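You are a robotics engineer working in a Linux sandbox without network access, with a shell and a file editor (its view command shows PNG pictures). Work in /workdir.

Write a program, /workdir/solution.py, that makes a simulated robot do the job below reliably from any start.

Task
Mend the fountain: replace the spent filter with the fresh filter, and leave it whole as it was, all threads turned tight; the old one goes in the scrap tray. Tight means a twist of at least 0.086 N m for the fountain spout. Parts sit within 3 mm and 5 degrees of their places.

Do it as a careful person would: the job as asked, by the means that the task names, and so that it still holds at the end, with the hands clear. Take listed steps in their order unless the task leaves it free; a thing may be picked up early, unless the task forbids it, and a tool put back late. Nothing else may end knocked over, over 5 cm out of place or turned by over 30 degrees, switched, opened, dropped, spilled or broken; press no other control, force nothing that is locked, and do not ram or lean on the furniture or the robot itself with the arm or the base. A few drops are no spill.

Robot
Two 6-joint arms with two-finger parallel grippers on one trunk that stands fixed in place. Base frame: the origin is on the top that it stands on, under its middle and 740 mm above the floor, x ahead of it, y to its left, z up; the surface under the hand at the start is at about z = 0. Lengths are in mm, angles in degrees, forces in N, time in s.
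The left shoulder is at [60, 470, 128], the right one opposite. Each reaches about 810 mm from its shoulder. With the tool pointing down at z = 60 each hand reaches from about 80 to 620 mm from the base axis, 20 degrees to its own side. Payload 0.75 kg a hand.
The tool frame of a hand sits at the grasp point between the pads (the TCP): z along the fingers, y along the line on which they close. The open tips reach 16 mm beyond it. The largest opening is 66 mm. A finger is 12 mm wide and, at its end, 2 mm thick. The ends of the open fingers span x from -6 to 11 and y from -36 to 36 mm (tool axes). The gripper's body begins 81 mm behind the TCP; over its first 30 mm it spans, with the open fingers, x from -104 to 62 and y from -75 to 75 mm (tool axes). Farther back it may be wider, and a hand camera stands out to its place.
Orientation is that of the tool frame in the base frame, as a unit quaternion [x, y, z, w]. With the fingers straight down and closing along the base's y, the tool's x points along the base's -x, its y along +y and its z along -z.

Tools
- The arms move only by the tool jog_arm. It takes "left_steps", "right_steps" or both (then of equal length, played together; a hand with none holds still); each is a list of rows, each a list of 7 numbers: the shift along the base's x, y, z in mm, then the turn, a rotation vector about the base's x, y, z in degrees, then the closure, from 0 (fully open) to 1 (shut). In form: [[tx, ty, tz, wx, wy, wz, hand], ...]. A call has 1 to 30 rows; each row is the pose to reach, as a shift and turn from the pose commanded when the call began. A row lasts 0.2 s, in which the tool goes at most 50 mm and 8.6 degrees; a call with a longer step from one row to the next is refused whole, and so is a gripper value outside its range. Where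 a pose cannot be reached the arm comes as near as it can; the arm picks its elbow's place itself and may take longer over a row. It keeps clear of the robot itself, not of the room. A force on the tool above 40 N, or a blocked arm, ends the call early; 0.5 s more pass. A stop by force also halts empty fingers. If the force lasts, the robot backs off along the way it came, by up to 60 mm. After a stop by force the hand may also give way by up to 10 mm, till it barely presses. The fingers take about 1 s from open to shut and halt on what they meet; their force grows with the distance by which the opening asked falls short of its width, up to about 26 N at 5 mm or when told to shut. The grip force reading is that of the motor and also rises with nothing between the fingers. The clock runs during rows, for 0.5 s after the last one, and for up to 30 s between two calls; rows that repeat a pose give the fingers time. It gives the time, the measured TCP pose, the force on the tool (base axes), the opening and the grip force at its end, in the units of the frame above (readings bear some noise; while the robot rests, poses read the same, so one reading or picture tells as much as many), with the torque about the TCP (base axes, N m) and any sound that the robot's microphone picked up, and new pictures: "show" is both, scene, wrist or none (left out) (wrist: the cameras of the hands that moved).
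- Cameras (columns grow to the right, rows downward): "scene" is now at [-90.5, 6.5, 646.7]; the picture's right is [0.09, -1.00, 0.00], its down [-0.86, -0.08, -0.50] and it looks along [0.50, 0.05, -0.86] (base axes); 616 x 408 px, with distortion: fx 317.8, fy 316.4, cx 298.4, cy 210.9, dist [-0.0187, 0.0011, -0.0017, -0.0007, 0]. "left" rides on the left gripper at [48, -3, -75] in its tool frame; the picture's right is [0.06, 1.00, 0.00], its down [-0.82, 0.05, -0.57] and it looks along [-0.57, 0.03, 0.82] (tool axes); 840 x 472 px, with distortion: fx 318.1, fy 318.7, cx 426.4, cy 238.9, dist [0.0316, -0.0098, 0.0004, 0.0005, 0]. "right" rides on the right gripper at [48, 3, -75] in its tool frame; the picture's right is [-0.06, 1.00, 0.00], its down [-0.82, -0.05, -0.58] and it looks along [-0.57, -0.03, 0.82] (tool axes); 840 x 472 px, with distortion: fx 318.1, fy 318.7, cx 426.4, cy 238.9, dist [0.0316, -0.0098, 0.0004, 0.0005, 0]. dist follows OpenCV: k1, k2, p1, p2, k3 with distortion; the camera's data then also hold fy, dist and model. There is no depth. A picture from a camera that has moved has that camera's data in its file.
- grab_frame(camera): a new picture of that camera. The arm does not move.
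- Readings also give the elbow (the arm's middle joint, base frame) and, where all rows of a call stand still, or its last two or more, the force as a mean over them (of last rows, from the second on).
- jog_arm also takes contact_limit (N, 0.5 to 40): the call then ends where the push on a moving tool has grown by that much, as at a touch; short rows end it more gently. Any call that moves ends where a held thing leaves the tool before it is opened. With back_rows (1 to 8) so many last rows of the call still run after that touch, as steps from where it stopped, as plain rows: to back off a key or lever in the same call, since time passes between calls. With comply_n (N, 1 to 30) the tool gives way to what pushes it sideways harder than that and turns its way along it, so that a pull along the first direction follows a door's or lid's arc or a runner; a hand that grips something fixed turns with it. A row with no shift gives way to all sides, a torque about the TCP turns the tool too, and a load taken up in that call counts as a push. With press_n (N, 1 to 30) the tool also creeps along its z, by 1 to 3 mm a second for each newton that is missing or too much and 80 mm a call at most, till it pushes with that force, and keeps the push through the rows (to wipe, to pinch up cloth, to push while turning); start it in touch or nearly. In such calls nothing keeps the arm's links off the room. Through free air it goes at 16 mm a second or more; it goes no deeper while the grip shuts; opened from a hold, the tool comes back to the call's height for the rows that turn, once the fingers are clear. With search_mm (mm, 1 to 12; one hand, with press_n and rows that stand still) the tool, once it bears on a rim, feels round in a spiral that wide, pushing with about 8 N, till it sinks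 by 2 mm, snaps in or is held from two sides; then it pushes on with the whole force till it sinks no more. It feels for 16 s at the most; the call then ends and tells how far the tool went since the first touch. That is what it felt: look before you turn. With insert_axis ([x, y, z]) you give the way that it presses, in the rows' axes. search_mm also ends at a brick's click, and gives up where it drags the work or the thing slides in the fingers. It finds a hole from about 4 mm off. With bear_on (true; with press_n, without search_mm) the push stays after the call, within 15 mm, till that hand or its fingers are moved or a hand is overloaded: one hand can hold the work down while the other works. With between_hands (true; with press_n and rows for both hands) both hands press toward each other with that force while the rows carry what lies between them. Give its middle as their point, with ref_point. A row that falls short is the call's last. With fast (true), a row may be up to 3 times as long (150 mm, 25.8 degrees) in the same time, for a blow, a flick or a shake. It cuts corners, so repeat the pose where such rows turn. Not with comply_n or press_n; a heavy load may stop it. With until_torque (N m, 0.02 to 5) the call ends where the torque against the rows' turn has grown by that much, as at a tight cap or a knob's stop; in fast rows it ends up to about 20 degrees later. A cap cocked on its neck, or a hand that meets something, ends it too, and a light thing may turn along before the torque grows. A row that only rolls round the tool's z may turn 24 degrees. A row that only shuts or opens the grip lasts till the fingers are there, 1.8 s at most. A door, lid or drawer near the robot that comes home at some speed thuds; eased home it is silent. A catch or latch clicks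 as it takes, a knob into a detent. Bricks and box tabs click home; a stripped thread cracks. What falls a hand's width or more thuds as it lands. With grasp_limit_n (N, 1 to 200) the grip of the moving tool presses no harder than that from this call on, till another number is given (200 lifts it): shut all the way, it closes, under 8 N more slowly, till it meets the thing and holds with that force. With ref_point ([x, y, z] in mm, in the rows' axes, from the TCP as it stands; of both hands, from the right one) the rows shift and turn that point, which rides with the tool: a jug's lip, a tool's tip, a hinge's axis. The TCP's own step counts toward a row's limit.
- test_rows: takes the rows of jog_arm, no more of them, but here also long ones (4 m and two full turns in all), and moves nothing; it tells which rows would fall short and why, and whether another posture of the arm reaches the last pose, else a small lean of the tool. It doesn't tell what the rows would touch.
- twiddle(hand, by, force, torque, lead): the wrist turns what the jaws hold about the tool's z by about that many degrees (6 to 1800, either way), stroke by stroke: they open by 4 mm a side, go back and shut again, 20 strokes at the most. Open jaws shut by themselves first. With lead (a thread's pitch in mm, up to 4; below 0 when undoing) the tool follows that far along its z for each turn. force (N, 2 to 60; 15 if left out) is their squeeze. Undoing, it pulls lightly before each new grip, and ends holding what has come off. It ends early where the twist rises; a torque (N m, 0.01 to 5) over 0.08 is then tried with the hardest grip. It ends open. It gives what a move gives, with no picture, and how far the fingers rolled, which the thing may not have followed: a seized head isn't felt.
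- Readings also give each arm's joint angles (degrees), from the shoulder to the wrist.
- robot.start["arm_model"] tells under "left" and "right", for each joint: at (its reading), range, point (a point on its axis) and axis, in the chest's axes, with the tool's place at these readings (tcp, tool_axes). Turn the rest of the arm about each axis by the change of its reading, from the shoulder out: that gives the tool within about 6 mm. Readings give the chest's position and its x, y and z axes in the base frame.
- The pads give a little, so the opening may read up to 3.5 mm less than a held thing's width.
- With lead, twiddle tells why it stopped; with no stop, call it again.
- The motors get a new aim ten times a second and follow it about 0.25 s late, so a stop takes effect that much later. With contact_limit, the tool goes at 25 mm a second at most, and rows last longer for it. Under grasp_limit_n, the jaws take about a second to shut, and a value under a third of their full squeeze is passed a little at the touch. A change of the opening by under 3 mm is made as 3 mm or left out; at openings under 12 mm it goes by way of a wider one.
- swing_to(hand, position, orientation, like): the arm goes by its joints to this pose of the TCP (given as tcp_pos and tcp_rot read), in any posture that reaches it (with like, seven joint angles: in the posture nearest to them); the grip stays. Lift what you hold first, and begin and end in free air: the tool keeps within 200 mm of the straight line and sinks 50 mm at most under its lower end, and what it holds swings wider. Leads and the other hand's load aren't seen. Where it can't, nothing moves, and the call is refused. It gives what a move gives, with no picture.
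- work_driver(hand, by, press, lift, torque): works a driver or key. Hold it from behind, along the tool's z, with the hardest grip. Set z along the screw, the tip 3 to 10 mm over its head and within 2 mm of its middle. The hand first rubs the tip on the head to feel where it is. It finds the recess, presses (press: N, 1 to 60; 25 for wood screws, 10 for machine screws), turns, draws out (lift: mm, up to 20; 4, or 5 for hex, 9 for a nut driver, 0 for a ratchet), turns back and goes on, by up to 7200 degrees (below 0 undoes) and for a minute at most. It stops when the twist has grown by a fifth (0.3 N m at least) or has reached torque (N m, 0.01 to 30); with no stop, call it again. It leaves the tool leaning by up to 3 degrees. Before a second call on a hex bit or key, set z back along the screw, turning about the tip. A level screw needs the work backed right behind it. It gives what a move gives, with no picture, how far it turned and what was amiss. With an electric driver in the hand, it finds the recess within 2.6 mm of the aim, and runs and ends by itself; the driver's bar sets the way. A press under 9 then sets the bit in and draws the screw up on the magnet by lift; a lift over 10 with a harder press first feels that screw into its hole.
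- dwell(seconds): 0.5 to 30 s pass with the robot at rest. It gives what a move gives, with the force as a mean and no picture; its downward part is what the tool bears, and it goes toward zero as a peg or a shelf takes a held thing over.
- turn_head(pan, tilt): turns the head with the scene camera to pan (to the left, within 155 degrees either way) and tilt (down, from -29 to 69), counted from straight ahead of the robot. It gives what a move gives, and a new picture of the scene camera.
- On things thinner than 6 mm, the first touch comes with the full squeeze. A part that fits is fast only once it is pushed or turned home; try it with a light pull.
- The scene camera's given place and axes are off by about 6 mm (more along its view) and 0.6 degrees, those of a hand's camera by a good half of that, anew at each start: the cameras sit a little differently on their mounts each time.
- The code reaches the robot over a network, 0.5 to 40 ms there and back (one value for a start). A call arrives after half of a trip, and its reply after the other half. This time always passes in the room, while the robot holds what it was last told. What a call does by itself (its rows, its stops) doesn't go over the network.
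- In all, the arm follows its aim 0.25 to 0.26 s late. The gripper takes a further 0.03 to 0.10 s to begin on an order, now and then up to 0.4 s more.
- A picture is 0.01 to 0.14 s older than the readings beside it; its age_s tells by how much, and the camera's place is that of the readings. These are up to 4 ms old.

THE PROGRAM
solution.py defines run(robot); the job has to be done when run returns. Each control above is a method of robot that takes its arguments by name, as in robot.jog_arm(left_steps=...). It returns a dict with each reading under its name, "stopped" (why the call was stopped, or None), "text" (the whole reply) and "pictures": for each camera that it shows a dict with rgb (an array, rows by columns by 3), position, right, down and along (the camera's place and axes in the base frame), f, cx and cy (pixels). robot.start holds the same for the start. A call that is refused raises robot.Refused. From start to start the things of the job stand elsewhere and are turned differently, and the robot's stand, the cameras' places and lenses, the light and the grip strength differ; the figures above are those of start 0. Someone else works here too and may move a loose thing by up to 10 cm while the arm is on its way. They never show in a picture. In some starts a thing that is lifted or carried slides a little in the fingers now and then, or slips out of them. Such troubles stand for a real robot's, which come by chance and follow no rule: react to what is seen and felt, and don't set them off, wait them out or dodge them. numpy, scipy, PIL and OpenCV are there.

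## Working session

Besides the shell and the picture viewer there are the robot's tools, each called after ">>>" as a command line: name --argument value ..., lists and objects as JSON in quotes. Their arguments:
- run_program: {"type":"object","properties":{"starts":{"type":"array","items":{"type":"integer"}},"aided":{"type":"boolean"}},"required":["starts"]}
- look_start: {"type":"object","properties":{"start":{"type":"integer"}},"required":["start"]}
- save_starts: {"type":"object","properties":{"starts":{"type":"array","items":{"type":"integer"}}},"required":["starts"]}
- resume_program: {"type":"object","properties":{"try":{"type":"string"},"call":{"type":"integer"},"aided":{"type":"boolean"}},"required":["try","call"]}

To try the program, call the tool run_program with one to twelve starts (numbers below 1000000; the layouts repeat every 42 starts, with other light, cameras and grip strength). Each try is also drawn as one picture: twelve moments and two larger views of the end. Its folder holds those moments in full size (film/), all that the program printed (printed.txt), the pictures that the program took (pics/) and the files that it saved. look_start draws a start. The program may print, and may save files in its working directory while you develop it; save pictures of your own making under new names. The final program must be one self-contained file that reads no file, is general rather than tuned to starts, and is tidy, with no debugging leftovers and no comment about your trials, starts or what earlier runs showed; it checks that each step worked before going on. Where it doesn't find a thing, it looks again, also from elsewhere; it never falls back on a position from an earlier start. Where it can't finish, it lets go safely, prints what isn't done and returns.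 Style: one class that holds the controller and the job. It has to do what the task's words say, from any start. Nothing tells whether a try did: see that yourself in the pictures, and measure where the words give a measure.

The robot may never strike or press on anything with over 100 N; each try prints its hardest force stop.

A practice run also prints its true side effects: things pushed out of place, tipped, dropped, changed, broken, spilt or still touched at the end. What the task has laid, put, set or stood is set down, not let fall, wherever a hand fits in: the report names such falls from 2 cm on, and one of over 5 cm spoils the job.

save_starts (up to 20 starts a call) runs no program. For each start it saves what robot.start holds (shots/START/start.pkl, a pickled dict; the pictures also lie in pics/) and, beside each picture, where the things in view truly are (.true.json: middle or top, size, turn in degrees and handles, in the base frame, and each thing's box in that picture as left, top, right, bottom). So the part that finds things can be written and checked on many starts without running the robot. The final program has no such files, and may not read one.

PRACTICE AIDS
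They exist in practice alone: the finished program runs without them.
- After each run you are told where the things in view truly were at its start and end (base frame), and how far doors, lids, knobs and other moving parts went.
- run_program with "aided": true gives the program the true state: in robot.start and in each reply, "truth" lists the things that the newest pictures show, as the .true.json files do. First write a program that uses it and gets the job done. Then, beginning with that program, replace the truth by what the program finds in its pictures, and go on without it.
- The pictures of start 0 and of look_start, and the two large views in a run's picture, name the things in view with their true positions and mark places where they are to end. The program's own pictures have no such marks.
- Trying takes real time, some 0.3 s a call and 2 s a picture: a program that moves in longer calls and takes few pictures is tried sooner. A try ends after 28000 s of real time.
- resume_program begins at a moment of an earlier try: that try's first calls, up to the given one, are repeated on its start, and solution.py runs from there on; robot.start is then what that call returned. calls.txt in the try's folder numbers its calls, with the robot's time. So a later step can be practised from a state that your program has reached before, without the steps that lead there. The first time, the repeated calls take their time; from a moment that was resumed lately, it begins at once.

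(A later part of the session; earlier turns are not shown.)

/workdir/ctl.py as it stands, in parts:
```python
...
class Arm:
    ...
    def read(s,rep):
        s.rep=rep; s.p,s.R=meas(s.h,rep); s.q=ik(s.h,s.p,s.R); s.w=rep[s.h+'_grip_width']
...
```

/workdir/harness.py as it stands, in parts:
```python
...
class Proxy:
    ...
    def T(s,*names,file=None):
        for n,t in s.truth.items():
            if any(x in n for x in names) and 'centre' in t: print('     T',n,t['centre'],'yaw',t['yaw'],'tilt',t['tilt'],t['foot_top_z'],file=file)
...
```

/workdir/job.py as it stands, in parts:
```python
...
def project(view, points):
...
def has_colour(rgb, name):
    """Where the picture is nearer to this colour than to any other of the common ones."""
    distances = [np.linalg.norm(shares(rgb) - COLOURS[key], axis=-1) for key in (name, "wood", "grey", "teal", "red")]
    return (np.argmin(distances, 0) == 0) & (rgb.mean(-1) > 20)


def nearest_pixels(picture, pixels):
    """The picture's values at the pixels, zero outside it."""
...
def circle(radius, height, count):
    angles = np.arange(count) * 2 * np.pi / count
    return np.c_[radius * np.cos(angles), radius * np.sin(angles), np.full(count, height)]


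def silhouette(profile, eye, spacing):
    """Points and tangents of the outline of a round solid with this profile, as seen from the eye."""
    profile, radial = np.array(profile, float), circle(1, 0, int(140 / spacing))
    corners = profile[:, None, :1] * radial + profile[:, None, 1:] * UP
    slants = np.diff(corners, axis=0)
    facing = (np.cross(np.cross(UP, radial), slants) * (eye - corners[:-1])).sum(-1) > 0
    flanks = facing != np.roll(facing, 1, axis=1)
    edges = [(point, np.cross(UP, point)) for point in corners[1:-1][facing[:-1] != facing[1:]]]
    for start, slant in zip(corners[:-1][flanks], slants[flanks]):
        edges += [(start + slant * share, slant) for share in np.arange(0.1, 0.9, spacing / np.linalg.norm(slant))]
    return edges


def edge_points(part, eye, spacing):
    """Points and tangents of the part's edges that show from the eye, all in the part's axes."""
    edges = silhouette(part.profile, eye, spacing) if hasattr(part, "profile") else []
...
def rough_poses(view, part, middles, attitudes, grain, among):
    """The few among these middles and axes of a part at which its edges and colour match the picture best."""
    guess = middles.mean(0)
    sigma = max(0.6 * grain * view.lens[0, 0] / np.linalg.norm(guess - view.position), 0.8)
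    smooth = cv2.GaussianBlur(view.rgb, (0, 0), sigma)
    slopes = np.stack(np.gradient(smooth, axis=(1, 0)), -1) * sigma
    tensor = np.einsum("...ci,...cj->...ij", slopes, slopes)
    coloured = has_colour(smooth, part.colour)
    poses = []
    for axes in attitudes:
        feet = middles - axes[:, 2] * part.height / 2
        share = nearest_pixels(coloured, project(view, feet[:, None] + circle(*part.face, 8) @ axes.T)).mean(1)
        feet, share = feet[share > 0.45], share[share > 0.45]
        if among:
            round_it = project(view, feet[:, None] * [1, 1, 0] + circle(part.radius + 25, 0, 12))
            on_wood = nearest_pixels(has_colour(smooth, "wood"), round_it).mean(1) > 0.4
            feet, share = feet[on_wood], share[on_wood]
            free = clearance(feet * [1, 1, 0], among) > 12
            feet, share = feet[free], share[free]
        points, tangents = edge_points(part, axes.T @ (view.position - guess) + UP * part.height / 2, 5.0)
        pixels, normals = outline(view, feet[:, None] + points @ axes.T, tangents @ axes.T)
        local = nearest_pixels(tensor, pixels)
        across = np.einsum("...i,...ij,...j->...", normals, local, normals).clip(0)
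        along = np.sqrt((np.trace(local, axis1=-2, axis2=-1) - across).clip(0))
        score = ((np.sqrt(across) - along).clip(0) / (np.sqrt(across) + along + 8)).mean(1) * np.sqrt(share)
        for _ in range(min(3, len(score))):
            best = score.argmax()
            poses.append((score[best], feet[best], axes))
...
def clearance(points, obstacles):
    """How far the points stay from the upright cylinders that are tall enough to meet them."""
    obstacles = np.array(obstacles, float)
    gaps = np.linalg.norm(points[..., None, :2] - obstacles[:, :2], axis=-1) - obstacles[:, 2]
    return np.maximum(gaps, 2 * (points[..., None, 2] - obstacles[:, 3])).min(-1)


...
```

View /workdir/tmp/m.png

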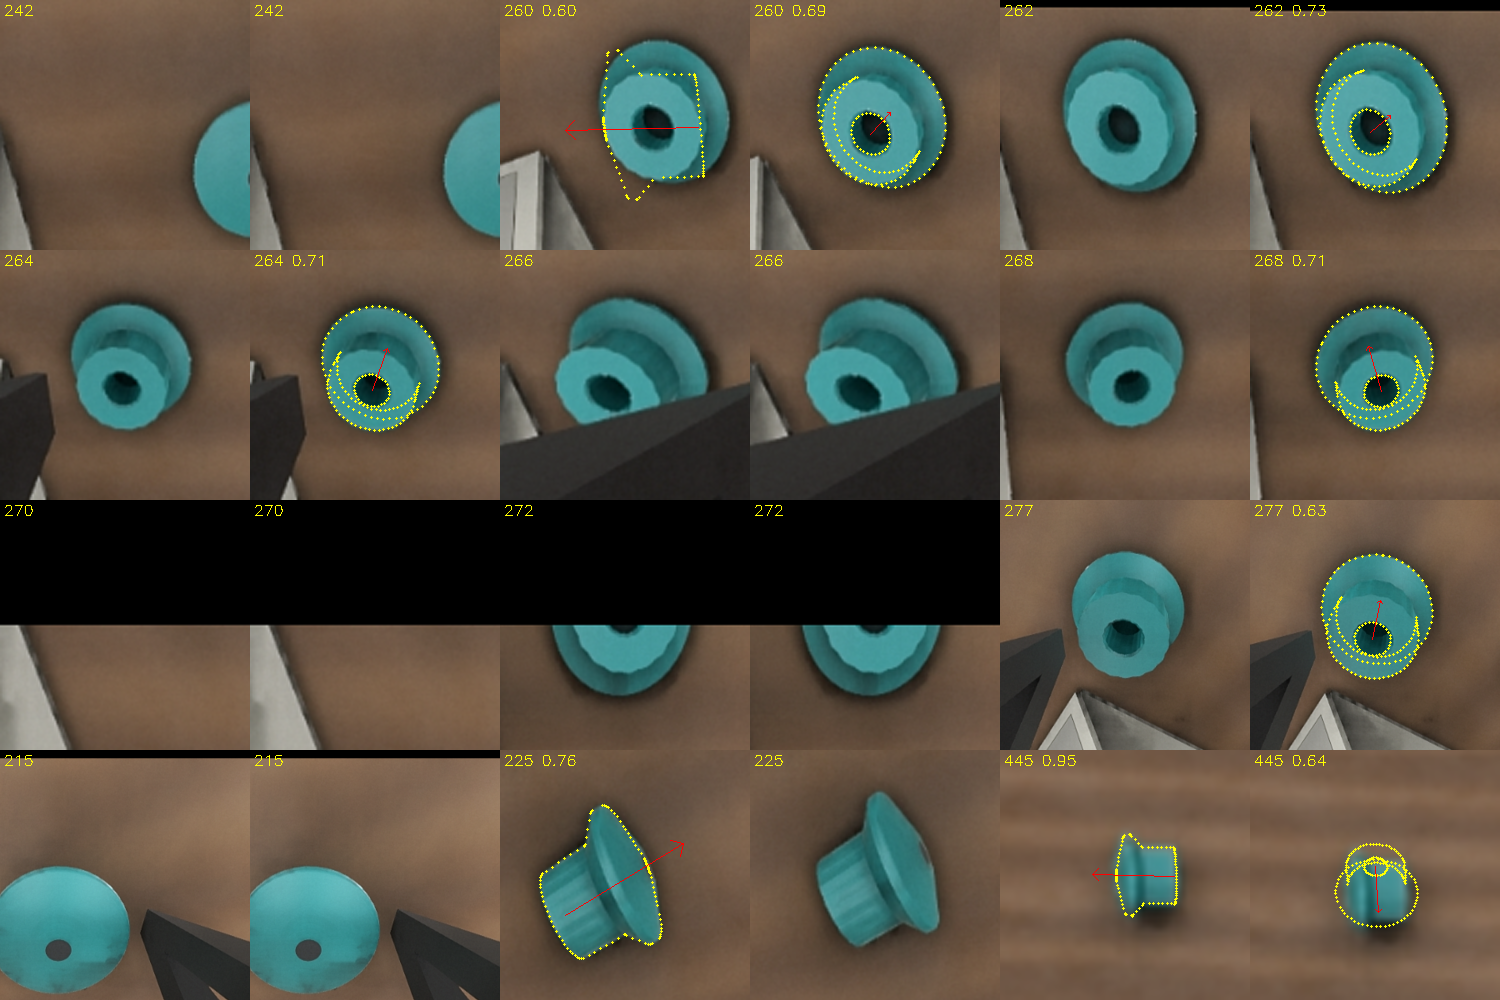

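```bash
cd /workdir && python - <<'E'
s=open('job.py').read()
def rep(a,b,n=1):
    global s
    assert s.count(a)==n,(a,s.count(a))
    s=s.replace(a,b)
rep('''spacing / np.linalg.norm(slant))]
    return edges
''','''spacing / np.linalg.norm(slant))]
    points = np.array(edges)[:, 0]
    nearer = points + np.arange(2, 50, 2)[:, None, None] * (eye - points) / np.linalg.norm(eye)
    inside = np.linalg.norm(nearer[..., :2], axis=-1) < np.interp(nearer[..., 2], *profile.T[::-1]) - 0.7
    return [edge for edge, hidden in zip(edges, inside.any(0)) if not hidden]
''')
rep('''    coloured = has_colour(smooth, part.colour)
    poses = []
    for axes in attitudes:
''','''    coloured = has_colour(smooth, part.colour)
    if among:
        ground = middles * [1, 1, 0]
        round_it = nearest_pixels(has_colour(smooth, "wood"), project(view, ground[:, None] + circle(part.radius + 25, 0, 12)))
        middles = middles[(round_it.mean(1) > 0.4) & (clearance(ground, among) > 12)]
    poses = []
    for axes in attitudes:
''')
rep('''        if among:
            round_it = project(view, feet[:, None] * [1, 1, 0] + circle(part.radius + 25, 0, 12))
            on_wood = nearest_pixels(has_colour(smooth, "wood"), round_it).mean(1) > 0.4
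            feet, share = feet[on_wood], share[on_wood]
            free = clearance(feet * [1, 1, 0], among) > 12
            feet, share = feet[free], share[free]
''','')
rep('''    if among:
        ground = middles * [1, 1, 0]
        round_it = nearest_pixels(has_colour(smooth, "wood"), project(view, ground[:, None] + circle(part.radius + 25, 0, 12)))
        middles = middles[(round_it.mean(1) > 0.4) & (clearance(ground, among) > 12)]
''','''    middles = middles[nearest_pixels(cv2.dilate(coloured.astype(np.uint8), np.ones((41, 41))), project(view, middles)) > 0]
    if among:
        round_it = project(view, middles[:, None] * [1, 1, 0] + circle(part.radius + 25, 0, 12))
        middles = middles[nearest_pixels(has_colour(smooth, "wood"), round_it).mean(1) > 0.4]
        middles = middles[clearance(middles * [1, 1, 0], among) > 12]
''')
s=s.replace('''    middles = middles[nearest_pixels(cv2.dilate(coloured.astype(np.uint8), np.ones((41, 41))), project(view, middles)) > 0]
''','')
open('job.py','w').write(s)
E
python t_fall.py
```

```text
242 upright (array([444.95, 181.34,   2.71]), np.float64(0.93))
    1.0 None
    0.6 None
260 upright None
    1.0 (array([424.67, 124.48,   1.21]), -109, 80, np.float64(0.6))
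    0.6 (array([426.52, 135.89,   1.86]), -94, 180, np.float64(0.84))
262 upright None
    0.9 None
    0.6 (array([426.54, 135.77,   1.78]), -109, 180, np.float64(0.89))
264 upright None
    1.2 (array([416.73, 138.61,  -1.12]), 160, 70, np.float64(0.62))
    0.7 (array([426.26, 136.03,   1.12]), -37, 179, np.float64(0.94))
266 upright None
    1.0 (array([422.48, 145.2 ,   1.29]), 117, 73, np.float64(0.64))
    0.6 (array([427.38, 134.52,   0.04]), -116, 174, np.float64(0.65))
268 upright None
    1.3 (array([416.79, 135.2 ,  -2.55]), -170, 67, np.float64(0.62))
    0.6 (array([425.42, 136.32,   0.82]), 0, 179, np.float64(0.92))
270 upright None
    0.4 None
    0.3 None
272 upright (array([428.96, 135.68,  -1.28]), np.float64(0.58))
    0.8 None
    0.5 (array([431.03, 136.7 ,   2.94]), -161, 168, np.float64(0.61))
277 upright None
    0.9 None
    0.5 (array([426.73, 137.24,   1.53]), -64, 179, np.float64(0.83))
215 upright (array([444.93, 190.57,   2.63]), np.float64(0.9))
    1.0 (array([440.97, 191.58,   2.6 ]), 167, 61, np.float64(0.66))
    0.6 None
225 upright None
    0.8 (array([432.52, 225.41,   2.1 ]), 105, 73, np.float64(0.76))
    0.6 None
445 upright None
    0.3 (array([449.37, 230.62,  -4.66]), 96, 82, np.float64(0.95))
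    0.3 (array([454.42, 219.72,  -1.79]), 165, 157, np.float64(0.61))
```

```bash
cd /workdir && wc -l job.py && sed -n 1,420p job.py
```

```text
1343 job.py
"""Replace the filter of the fountain.

Lengths are in mm, angles in degrees. The joints read a few degrees wrong, so each
arm first calibrates itself on the ring of holes in the drinking dish; from then on
all poses are true poses in the base frame.
"""
from types import SimpleNamespace

import cv2
import numpy as np
from scipy.ndimage import map_coordinates
from scipy.optimize import least_squares
from scipy.spatial.transform import Rotation

SIDE = {"left": 1, "right": -1}
SHOULDER = {hand: np.array([60.0, 470.0 * side, 128.0]) for hand, side in SIDE.items()}
UPPER_ARM = np.array([59.55, 0.0, 300.03])
FOREARM = 300.0
HAND = 199.74
WRIST_REACH = 599.0
JOINT_FRICTION = np.array([0.30, 0.46, 0.42, 0.14, 0.12, 0.28])
JOINT_STIFFNESS = np.radians([43, 265, 227, 10, 37, 10])
FULL_OPENING = 66.0
UP = np.array([0.0, 0.0, 1.0])
UPRIGHT = np.diag([-1.0, 1.0, -1.0])

# Corners of the open hand as it points down: ahead of the TCP, to its left and above it.
HAND_CORNERS = np.array([(ahead, left * side, above) for side in (1, -1) for ahead, left, above in (
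    (-3, 38, -16), (-15, 50, 15), (9, 50, 15), (-23, 68, 50), (17, 68, 50), (-30, 75, 81), (30, 75, 81),
    (30, 48, 81), (65, 22, 81), (104, 22, 81), (-62, 12, 65), (-45, 40, 140), (-35, 35, 200), (35, 35, 200))], float)
# The robot's own head pole and arm bases as upright cylinders: x, y, radius, top.
ROBOT_BODY = [(0, 0, 55, 90), (0, 0, 28, 700)] + [
    (60, 470 * side, radius, top) for side in (1, -1) for radius, top in ((112, 30), (70, 450))]

HOLE_COUNT, HOLE_RING, HOLE_HEIGHT, DISH_FLOOR = 24, 85.0, 91.0, 88.0
TRAY_SIZE, TRAY_FLOOR, TRAY_RIM = (150.0, 120.0), 4.0, 35.0
LEAFLET_SLOPE = 2.75
THREAD_START, THREAD_TURN, PITCH, STROKE = 118.0, 1080.0, 2.0, 240.0
THREAD_PRESS = 4.0
# Twists in N m: the most that the free thread and the wrist's friction take, and what tightening adds to that.
FREE_TWIST, TIGHT_TWIST = 0.15, 0.18
TRAVEL_HEIGHT = 175.0
HAND_RADIUS, DRAWN_IN = 108.0, 310.0
PAD_MIDDLE = np.array([3.0, 0.0, 6.0])
TIPPING_LEAN = 50.0
GRIP_FORCE = 15.0
CELL = 4.0
TABLE = np.stack(np.meshgrid(np.arange(-60, 760, CELL), np.arange(-680, 680, CELL), 0.0, indexing="ij"), -1)[:, :, 0]
TABLE_MIDDLE = np.array([280.0, 0.0, 0.0])

# Shares of red, green and blue in the mean brightness.
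COLOURS = {"wood": (1.24, 0.98, 0.78), "grey": (0.98, 1.0, 1.02), "teal": (0.56, 1.22, 1.24),
           "red": (1.7, 0.67, 0.63), "olive": (1.19, 1.07, 0.73)}

# The round parts. Heights count from a part's foot. "rims" are its circular edges as (radius, height,
# half), where half is the side that shows: 1 toward the camera, -1 away from it, 0 both. "face" is a
# circle on which it has its colour, "seat" the height of its foot in the whole fountain, "bore" the
# height at which its hole begins, "grip" that of the TCP, and "width" the opening of the fingers on it.
SPOUT = SimpleNamespace(name="spout", radius=23, height=32, seat=112, bore=0, grip=29, width=43.5, colour="teal",
                        face=(14, 29), rims=((22.4, 26.8, -1), (23.1, 23.8, 1), (4, 31.5, 0)))
DISH = SimpleNamespace(name="dish", radius=103, height=31, seat=81, bore=8, grip=34, width=36.5)
CAGE = SimpleNamespace(name="cage", radius=27.5, height=36, seat=40, bore=31, grip=37, width=53.5, colour="teal",
                       face=(18, 36), rims=((27, 35.4, 0), (8, 35.8, 1)))
SPENT, FRESH = (SimpleNamespace(name=name, radius=23, height=30, seat=40, bore=0, grip=32, width=44, colour="grey",
                                face=(16, 30), rims=((23, 30, 0), (8, 30, 1)))
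                for name in ("spent filter", "fresh filter"))
BASIN = SimpleNamespace(name="basin", radius=100, height=88, colour="grey", face=(5, 110),
                        rims=((98.5, 87.8, -1), (94.3, 87.8, -1), (99.9, 86, 1), (95, 87.5, 1)))
POST = SimpleNamespace(name="post", radius=6, height=123, colour="grey", face=(2, 122), rims=((5.4, 122.5, -1),))
WHOLE = SimpleNamespace(name="fountain", radius=103, height=144, colour="teal", face=(12, 141),
                        rims=((103, 98.5, -1), (101, 98.5, 1), (23, 138, -1)))

# The same parts when they have fallen over. "profile" is the outline as (radius, height), "tilts" are the angles
# from upright at which it rests. The fingers take it at half its "height"; that point is "tipped" above the
# table when the leaning hand lets go. "holds" are the ways to take it: the hand's yaw from the
# part's axis, the hand's lean, the width in the fingers, and whether leaning forward then rights the part.
SPOUT_PROFILE = ((0, 0), (16, 0), (16, 17.5), (23, 24), (22.5, 27), (4, 31.7), (0, 31.7))
LYING_SPOUT = SimpleNamespace(
    radius=23, height=50, tilts=(74,), grip=28.5, tipped=29.5, colour="teal", face=(8, 20), rims=(),
    profile=SPOUT_PROFILE, holds=((0, 0, 43.5, True), (180, 0, 43.5, False), (90, 0, 31, False), (-90, 0, 31, False)))
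UPENDED_SPOUT = SimpleNamespace(
    radius=23, height=10, tilts=(180, 166), grip=33, tipped=24, colour="teal", face=(12, 0), rims=((6.3, 0, 0),),
    profile=SPOUT_PROFILE, holds=[(yaw, lean, 31, lean < 0) for yaw in range(0, 360, 30) for lean in (-38, 0)])
LYING_CAGE = SimpleNamespace(
    radius=27, height=36, tilts=(90,), grip=33, tipped=31, colour="teal", face=(20, 18), rims=(),
    profile=((0, 0), (27, 0), (27, 36), (0, 36)),
    holds=((0, 0, 53.5, True), (180, 0, 53.5, False), (90, 0, 35, False), (-90, 0, 35, False)))
LYING_SPENT, LYING_FRESH = (SimpleNamespace(
    radius=23, height=30, tilts=(90,), grip=29, tipped=26.5, colour=colour, face=(19, 15),
    rims=((23, 2.5, 1), (23, 27.5, 1)), profile=((0, 0), (23, 0), (23, 30), (0, 30)),
    holds=((0, 0, 44, True), (180, 0, 44, True), (90, 0, 29, False), (-90, 0, 29, False)))
    for colour in ("olive", "grey"))
FALLEN = {SPOUT.name: (LYING_SPOUT, UPENDED_SPOUT), DISH.name: (), CAGE.name: (LYING_CAGE,),
          SPENT.name: (LYING_SPENT,), FRESH.name: (LYING_FRESH,)}

PARTS = (SPOUT, DISH, CAGE, SPENT, FRESH)
STEPS = ((SPOUT, "table"), (DISH, "table"), (CAGE, "table"), (SPENT, "tray"),
         (FRESH, "post"), (CAGE, "post"), (DISH, "post"), (SPOUT, "post"))

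HEAD_VIEWS = ((0, 58), (-20, 62), (20, 62), (0, 48), (0, 69))
# Back from the fountain, height and roll of the tool.
CALIBRATION_VIEWS = ((30, 205, 0), (30, 200, 60), (30, 200, -60), (0, 190, 0), (0, 190, 100), (0, 190, -100),
                     (110, 200, -30), (110, 230, 30))
# Where the tool goes to look for a thing: ahead of its last place and to the left.
SEARCH_ROUND = np.array([(0, 0, 0), (-70, 0, 0), (-70, 80, 0), (-70, -80, 0), (60, 60, 0), (60, -60, 0)], float)
DEBUG = print


# ---------------------------------------------------------------- geometry

def turn(vector):
    """Rotation matrix of a rotation vector."""
    return Rotation.from_rotvec(np.array(vector, float), degrees=True).as_matrix()


def turn_vector(matrix):
    return Rotation.from_matrix(matrix).as_rotvec(degrees=True)


def about_z(angle):
    c, s = np.cos(np.radians(angle)), np.sin(np.radians(angle))
    return np.array([[c, -s, 0], [s, c, 0], [0, 0, 1]])


def about_y(angle):
    c, s = np.cos(np.radians(angle)), np.sin(np.radians(angle))
    return np.array([[c, 0, s], [0, 1, 0], [-s, 0, c]])


def pointing_down(yaw, lean=0.0):
    """Tool orientation with the fingers down, or leaning ahead, and the hand camera looking along yaw."""
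    return about_z(yaw) @ about_y(-lean) @ UPRIGHT


def wrapped(angle, period=360.0):
    return (angle + period / 2) % period - period / 2


def bearing(vector):
    return np.degrees(np.arctan2(vector[1], vector[0]))


def at_height(point, z):
    return np.array([point[0], point[1], z], float)


def tool_pose(hand, joints):
    upper = about_z(joints[0]) @ about_y(joints[1])
    fore = upper @ about_y(joints[2])
    axes = fore @ about_z(joints[3]) @ about_y(joints[4]) @ about_z(joints[5])
    return SHOULDER[hand] + upper @ UPPER_ARM + fore[:, 2] * FOREARM + axes[:, 2] * HAND, axes


def joint_angles(hand, position, axes):
    wrist = position - axes[:, 2] * HAND - SHOULDER[hand]
    length = np.linalg.norm(UPPER_ARM)
    crank = np.arctan2(UPPER_ARM[0], UPPER_ARM[2])
    bend = np.arccos(np.clip((wrist @ wrist - length ** 2 - FOREARM ** 2) / (2 * length * FOREARM), -1, 1))
    lean = (np.arctan2(np.hypot(wrist[0], wrist[1]), wrist[2])
            - np.arctan2(FOREARM * np.sin(bend), length + FOREARM * np.cos(bend)))
    waist, shoulder, elbow = bearing(wrist), np.degrees(lean - crank), np.degrees(bend + crank)
    rest = (about_z(waist) @ about_y(shoulder + elbow)).T @ axes
    return np.array([waist, shoulder, elbow, bearing(rest[:, 2]),
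                     np.degrees(np.arccos(np.clip(rest[2, 2], -1, 1))),
                     bearing([-rest[2, 0], rest[2, 1]])])


def gravity_sag(joints):
    """How far the command of each joint has to lead to hold the arm's own weight."""
    upper = (about_y(joints[1]) @ UPPER_ARM)[0] / 1000
    fore = np.sin(np.radians(joints[1] + joints[2])) * FOREARM / 1000
    tool = np.sin(np.radians(joints[1] + joints[2] + joints[4])) * HAND / 1000
    return -np.array([0, 2.6 * upper + 2.05 * fore + 2 * tool, 1.95 * fore + 2 * tool, 0, 2.3 * tool, 0])


# ---------------------------------------------------------------- cameras

def make_view(picture):
    axes = np.array([picture["right"], picture["down"], picture["along"]], float).T
    return SimpleNamespace(
        rgb=picture["rgb"].astype(np.float32),
        position=np.array(picture["position"], float),
        axes=Rotation.from_matrix(axes).as_matrix(),
        lens=np.array([[picture["f"], 0, picture["cx"]],
                       [0, picture.get("fy", picture["f"]), picture["cy"]], [0, 0, 1.0]]),
        dist=np.array(picture.get("dist", np.zeros(5)), float))


def moved_view(view, position, axes):
    return SimpleNamespace(**{**vars(view), "position": position, "axes": axes})


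def project(view, points):
    local = (np.asarray(points, float) - view.position) @ view.axes
    depth = np.maximum(local[..., 2], 1.0)
    x, y = np.clip(local[..., 0] / depth, -1.9, 1.9), np.clip(local[..., 1] / depth, -1.3, 1.3)
    r2 = x * x + y * y
    k1, k2, p1, p2, _ = view.dist
    gain = 1 + k1 * r2 + k2 * r2 * r2
    return np.stack([(x * gain + 2 * p1 * x * y + p2 * (r2 + 2 * x * x)) * view.lens[0, 0] + view.lens[0, 2],
                     (y * gain + p1 * (r2 + 2 * y * y) + 2 * p2 * x * y) * view.lens[1, 1] + view.lens[1, 2]], -1)


def sight_lines(view, pixels):
    flat = cv2.undistortPoints(np.asarray(pixels, float).reshape(-1, 1, 2), view.lens, view.dist).reshape(-1, 2)
    return np.c_[flat, np.ones(len(flat))] @ view.axes.T


def on_plane(view, pixels, z):
    lines = sight_lines(view, pixels)
    return view.position + lines * ((z - view.position[2]) / np.minimum(lines[:, 2], -1e-3))[:, None]


def sample(channel, pixels):
    """Values of a one-channel picture, NaN outside it."""
    return map_coordinates(channel, [pixels[..., 1], pixels[..., 0]], order=1, cval=np.nan)


def outline(view, points, tangents):
    """Pixels of points on an edge, and the edge's normals there."""
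    pixels = project(view, points)
    along = project(view, points + 0.01 * tangents) - pixels
    along /= np.maximum(np.linalg.norm(along, axis=-1, keepdims=True), 1e-9)
    return pixels, np.stack([-along[..., 1], along[..., 0]], -1)


def find_edges(picture, pixels, normals, window):
    """Where a grey picture rises, or a colour picture changes, most along each normal, and by how much."""
    steps = np.arange(-np.ceil(window) - 1, np.ceil(window) + 1.01, 0.5)
    probes = pixels[:, None] + normals[:, None] * steps[:, None]
    profile = np.stack([sample(channel, probes) for channel in np.moveaxis(np.atleast_3d(picture), 2, 0)], -1)
    rise = np.nan_to_num(profile[:, 4:] - profile[:, :-4])
    rise = rise[..., 0] if picture.ndim == 2 else np.sqrt(np.mean(rise ** 2, axis=-1))
    steps = steps[2:-2]
    peak = rise.max(1)
    near = abs(steps - steps[rise.argmax(1)][:, None]) < 2.5
    weight = np.clip(rise - 0.4 * peak[:, None], 0, None) * near
    shift = (weight * steps).sum(1) / np.maximum(weight.sum(1), 1e-9)
    return pixels + normals * shift[:, None], peak


# ---------------------------------------------------------------- vision

def fingertip_edges(opening):
    """Points and tangents of the silhouette of both fingertips, in tool axes."""
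    points, tangents = [], []
    near, far, outer = (np.array([x, opening / 2 + y, 16.0]) for x, y in ((8.58, -0.06), (-1.49, -0.12), (8.58, 1.18)))
    edges = ((outer + [2.06, 4.24, -10], outer), (near, far), (far, far + [-2.61, 0.7, -8]))
    for side in (1, -1):
        mirror = np.array([1, side, 1])
        for start, end in edges:
            for share in np.linspace(0.15, 0.85, 9):
                points.append((start + (end - start) * share) * mirror)
                tangents.append((end - start) * mirror * side)
    return np.array(points), np.array(tangents)


def camera_by_fingertips(view, opening):
    """Place of a hand camera in tool axes, from a view whose pose is given in tool axes."""
    grey = view.rgb.mean(2)
    points, tangents = fingertip_edges(opening)
    normals = outline(view, points, tangents)[1]
    smooth = cv2.GaussianBlur(grey, (0, 0), 1.5)
    shifts = np.mgrid[-3:3.1:0.5, -3:3.1:0.5, -8:8.1:1.0].reshape(3, -1).T
    pixels = project(view, points[None] - shifts[:, None])
    rise = np.nan_to_num(sample(smooth, pixels + 2 * normals) - sample(smooth, pixels - 2 * normals))
    shift = shifts[np.minimum(rise, 80).mean(1).argmax()]
    for window in (4, 2):
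        edges, peak = find_edges(grey, project(view, points - shift), normals, window)
        good = peak > 20
        if good.mean() < 0.6:
            return None
        fit = least_squares(lambda s: ((project(view, points - s) - edges) * normals).sum(1)[good],
                            shift, loss="cauchy", f_scale=0.5)
        shift = fit.x
    return view.position + shift if np.median(abs(fit.fun)) < 0.5 else None


def dark_spots(view):
    grey = cv2.GaussianBlur(view.rgb.mean(2), (0, 0), 0.7)
    ground = cv2.morphologyEx(grey, cv2.MORPH_CLOSE, cv2.getStructuringElement(cv2.MORPH_ELLIPSE, (25, 25)))
    mask = (grey < 0.75 * ground) & (ground > 60)
    _, _, stats, centres = cv2.connectedComponentsWithStats(mask.astype(np.uint8))
    x, y, w, h, area = stats.T
    good = ((area > 6) & (area < 450) & (area > 0.5 * w * h) & (np.maximum(w, h) < 2.6 * np.minimum(w, h))
            & (x > 0) & (y > 0) & (x + w < grey.shape[1]) & (y + h < grey.shape[0]))
    return centres[good]


def find_hole_ring(view, guess, spread, tilt=np.eye(3)):
    """Centre and axes of the dish's ring of holes near the guess, or None."""
    spots = dark_spots(view)
    if len(spots) < 6:
        return None
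    origin = tilt.T @ (view.position - guess)
    lines = sight_lines(view, spots) @ tilt
    lines = lines[lines[:, 2] < -0.1]
    flat = origin[:2] - lines[:, :2] * (origin[2] / lines[:, 2])[:, None]
    grid = np.mgrid[-spread:spread + 1:2.0, -spread:spread + 1:2.0].reshape(2, -1).T
    distance = np.linalg.norm(flat[None] - grid[:, None], axis=2)
    radii = np.arange(71.0, 101, 2)
    votes = np.array([np.exp(-((distance - radius) / 2.5) ** 2).sum(1) for radius in radii])
    best = None
    for k in np.argsort(-votes.max(1))[:3]:
        cell = votes[k].argmax()
        members = lines[abs(distance[cell] - radii[k]) < 5]
        if len(members) < 6:
            continue

        def in_dish(pose):
            axes = turn([pose[3], pose[4], 0])
            eye, rays = axes.T @ (origin - pose[:3]), members @ axes
            hits = eye[:2] - rays[:, :2] * (eye[2] / rays[:, 2])[:, None]
            return np.hypot(*hits.T), np.exp(1j * HOLE_COUNT * np.arctan2(hits[:, 1], hits[:, 0]))

        def misfit(pose, weight):
            radius, phase = in_dish(pose)
            common = phase.sum() / abs(phase.sum())
            common = (phase * np.exp(-(np.angle(phase / common) / 0.4) ** 2)).sum()
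            return np.r_[radius - HOLE_RING, weight * HOLE_RING / HOLE_COUNT * np.angle(phase / common),
                         0.02 * pose[3:]]

        pose = np.r_[origin + (np.r_[grid[cell], 0] - origin) * HOLE_RING / radii[k], 0, 0]
        for weight, scale in ((0, 1.0), (0.3, 0.7), (1, 0.3)):
            pose = least_squares(misfit, pose, args=(weight,), loss="cauchy", f_scale=scale, max_nfev=40).x
        good = np.hypot(*misfit(pose, 1)[:-2].reshape(2, -1)) < 0.8
        if good.sum() >= 6 and (best is None or good.sum() > best.count):
            phase = np.degrees(np.angle(in_dish(pose)[1][good].sum())) / HOLE_COUNT
            best = SimpleNamespace(centre=guess + tilt @ pose[:3], count=int(good.sum()),
                                   axes=tilt @ turn([pose[3], pose[4], 0]) @ about_z(phase))
    return best


def shares(rgb):
    return rgb / np.maximum(rgb.mean(-1, keepdims=True), 1.0)


def has_colour(rgb, name):
    """Where the picture is nearer to this colour than to any other of the common ones."""
    distances = [np.linalg.norm(shares(rgb) - COLOURS[key], axis=-1) for key in (name, "wood", "grey", "teal", "red")]
    return (np.argmin(distances, 0) == 0) & (rgb.mean(-1) > 20)


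def nearest_pixels(picture, pixels):
    """The picture's values at the pixels, zero outside it."""
    column, row = np.moveaxis(np.rint(pixels).astype(int), -1, 0)
    inside = (column >= 0) & (column < picture.shape[1]) & (row >= 0) & (row < picture.shape[0])
    values = picture[row * inside, column * inside]
    values[~inside] = 0
    return values


def white_balance(view, points, name):
    """Gains that give most of these points the named colour."""
    colours = nearest_pixels(view.rgb, project(view, points)).reshape(-1, 3)
    colours = colours[colours.mean(1) > 0.6 * np.percentile(colours.mean(1), 75)]
    return (COLOURS[name] / np.median(shares(colours), axis=0)).astype(np.float32)


def circle(radius, height, count):
    angles = np.arange(count) * 2 * np.pi / count
    return np.c_[radius * np.cos(angles), radius * np.sin(angles), np.full(count, height)]


def silhouette(profile, eye, spacing):
    """Points and tangents of the outline of a round solid with this profile, as seen from the eye."""
    profile, radial = np.array(profile, float), circle(1, 0, int(140 / spacing))
    corners = profile[:, None, :1] * radial + profile[:, None, 1:] * UP
    slants = np.diff(corners, axis=0)
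    facing = (np.cross(np.cross(UP, radial), slants) * (eye - corners[:-1])).sum(-1) > 0
    flanks = facing != np.roll(facing, 1, axis=1)
    edges = [(point, np.cross(UP, point)) for point in corners[1:-1][facing[:-1] != facing[1:]]]
    for start, slant in zip(corners[:-1][flanks], slants[flanks]):
        edges += [(start + slant * share, slant) for share in np.arange(0.1, 0.9, spacing / np.linalg.norm(slant))]
    points = np.array(edges)[:, 0]
    nearer = points + np.arange(2, 50, 2)[:, None, None] * (eye - points) / np.linalg.norm(eye)
    inside = np.linalg.norm(nearer[..., :2], axis=-1) < np.interp(nearer[..., 2], *profile.T[::-1]) - 0.7
    return [edge for edge, hidden in zip(edges, inside.any(0)) if not hidden]


def edge_points(part, eye, spacing):
    """Points and tangents of the part's edges that show from the eye, all in the part's axes."""
    edges = silhouette(part.profile, eye, spacing) if hasattr(part, "profile") else []
    for radius, height, half in part.rims:
        ring = circle(radius, height, int(np.clip(2 * np.pi * np.sqrt(23 * radius) / spacing, 8, 160)))
        ring = ring[half * (ring[:, :2] @ eye[:2] - radius ** 2) >= 0]
        edges += zip(ring, np.cross(UP, ring))
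    return np.moveaxis(np.array(edges), 1, 0)


def rough_poses(view, part, middles, attitudes, grain, among):
    """The few among these middles and axes of a part at which its edges and colour match the picture best."""
    guess = middles.mean(0)
    sigma = max(0.6 * grain * view.lens[0, 0] / np.linalg.norm(guess - view.position), 0.8)
    smooth = cv2.GaussianBlur(view.rgb, (0, 0), sigma)
    slopes = np.stack(np.gradient(smooth, axis=(1, 0)), -1) * sigma
    tensor = np.einsum("...ci,...cj->...ij", slopes, slopes)
    coloured = has_colour(smooth, part.colour)
    if among:
        round_it = project(view, middles[:, None] * [1, 1, 0] + circle(part.radius + 25, 0, 12))
        middles = middles[nearest_pixels(has_colour(smooth, "wood"), round_it).mean(1) > 0.4]
        middles = middles[clearance(middles * [1, 1, 0], among) > 12]
    poses = []
    for axes in attitudes:
        feet = middles - axes[:, 2] * part.height / 2
        share = nearest_pixels(coloured, project(view, feet[:, None] + circle(*part.face, 8) @ axes.T)).mean(1)
        feet, share = feet[share > 0.45], share[share > 0.45]
        points, tangents = edge_points(part, axes.T @ (view.position - guess) + UP * part.height / 2, 5.0)
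        pixels, normals = outline(view, feet[:, None] + points @ axes.T, tangents @ axes.T)
        local = nearest_pixels(tensor, pixels)
        across = np.einsum("...i,...ij,...j->...", normals, local, normals).clip(0)
        along = np.sqrt((np.trace(local, axis1=-2, axis2=-1) - across).clip(0))
        score = ((np.sqrt(across) - along).clip(0) / (np.sqrt(across) + along + 8)).mean(1) * np.sqrt(share)
        for _ in range(min(3, len(score))):
            best = score.argmax()
            poses.append((score[best], feet[best], axes))
            score = score * (np.linalg.norm(feet - feet[best], axis=1) > 2.5 * grain)
    poses.sort(key=lambda pose: -pose[0])
    return [pose[1:] for pose in poses[:3 + (len(attitudes) + 9) // 10] if pose[0] > 0.75 * poses[0][0]]
```

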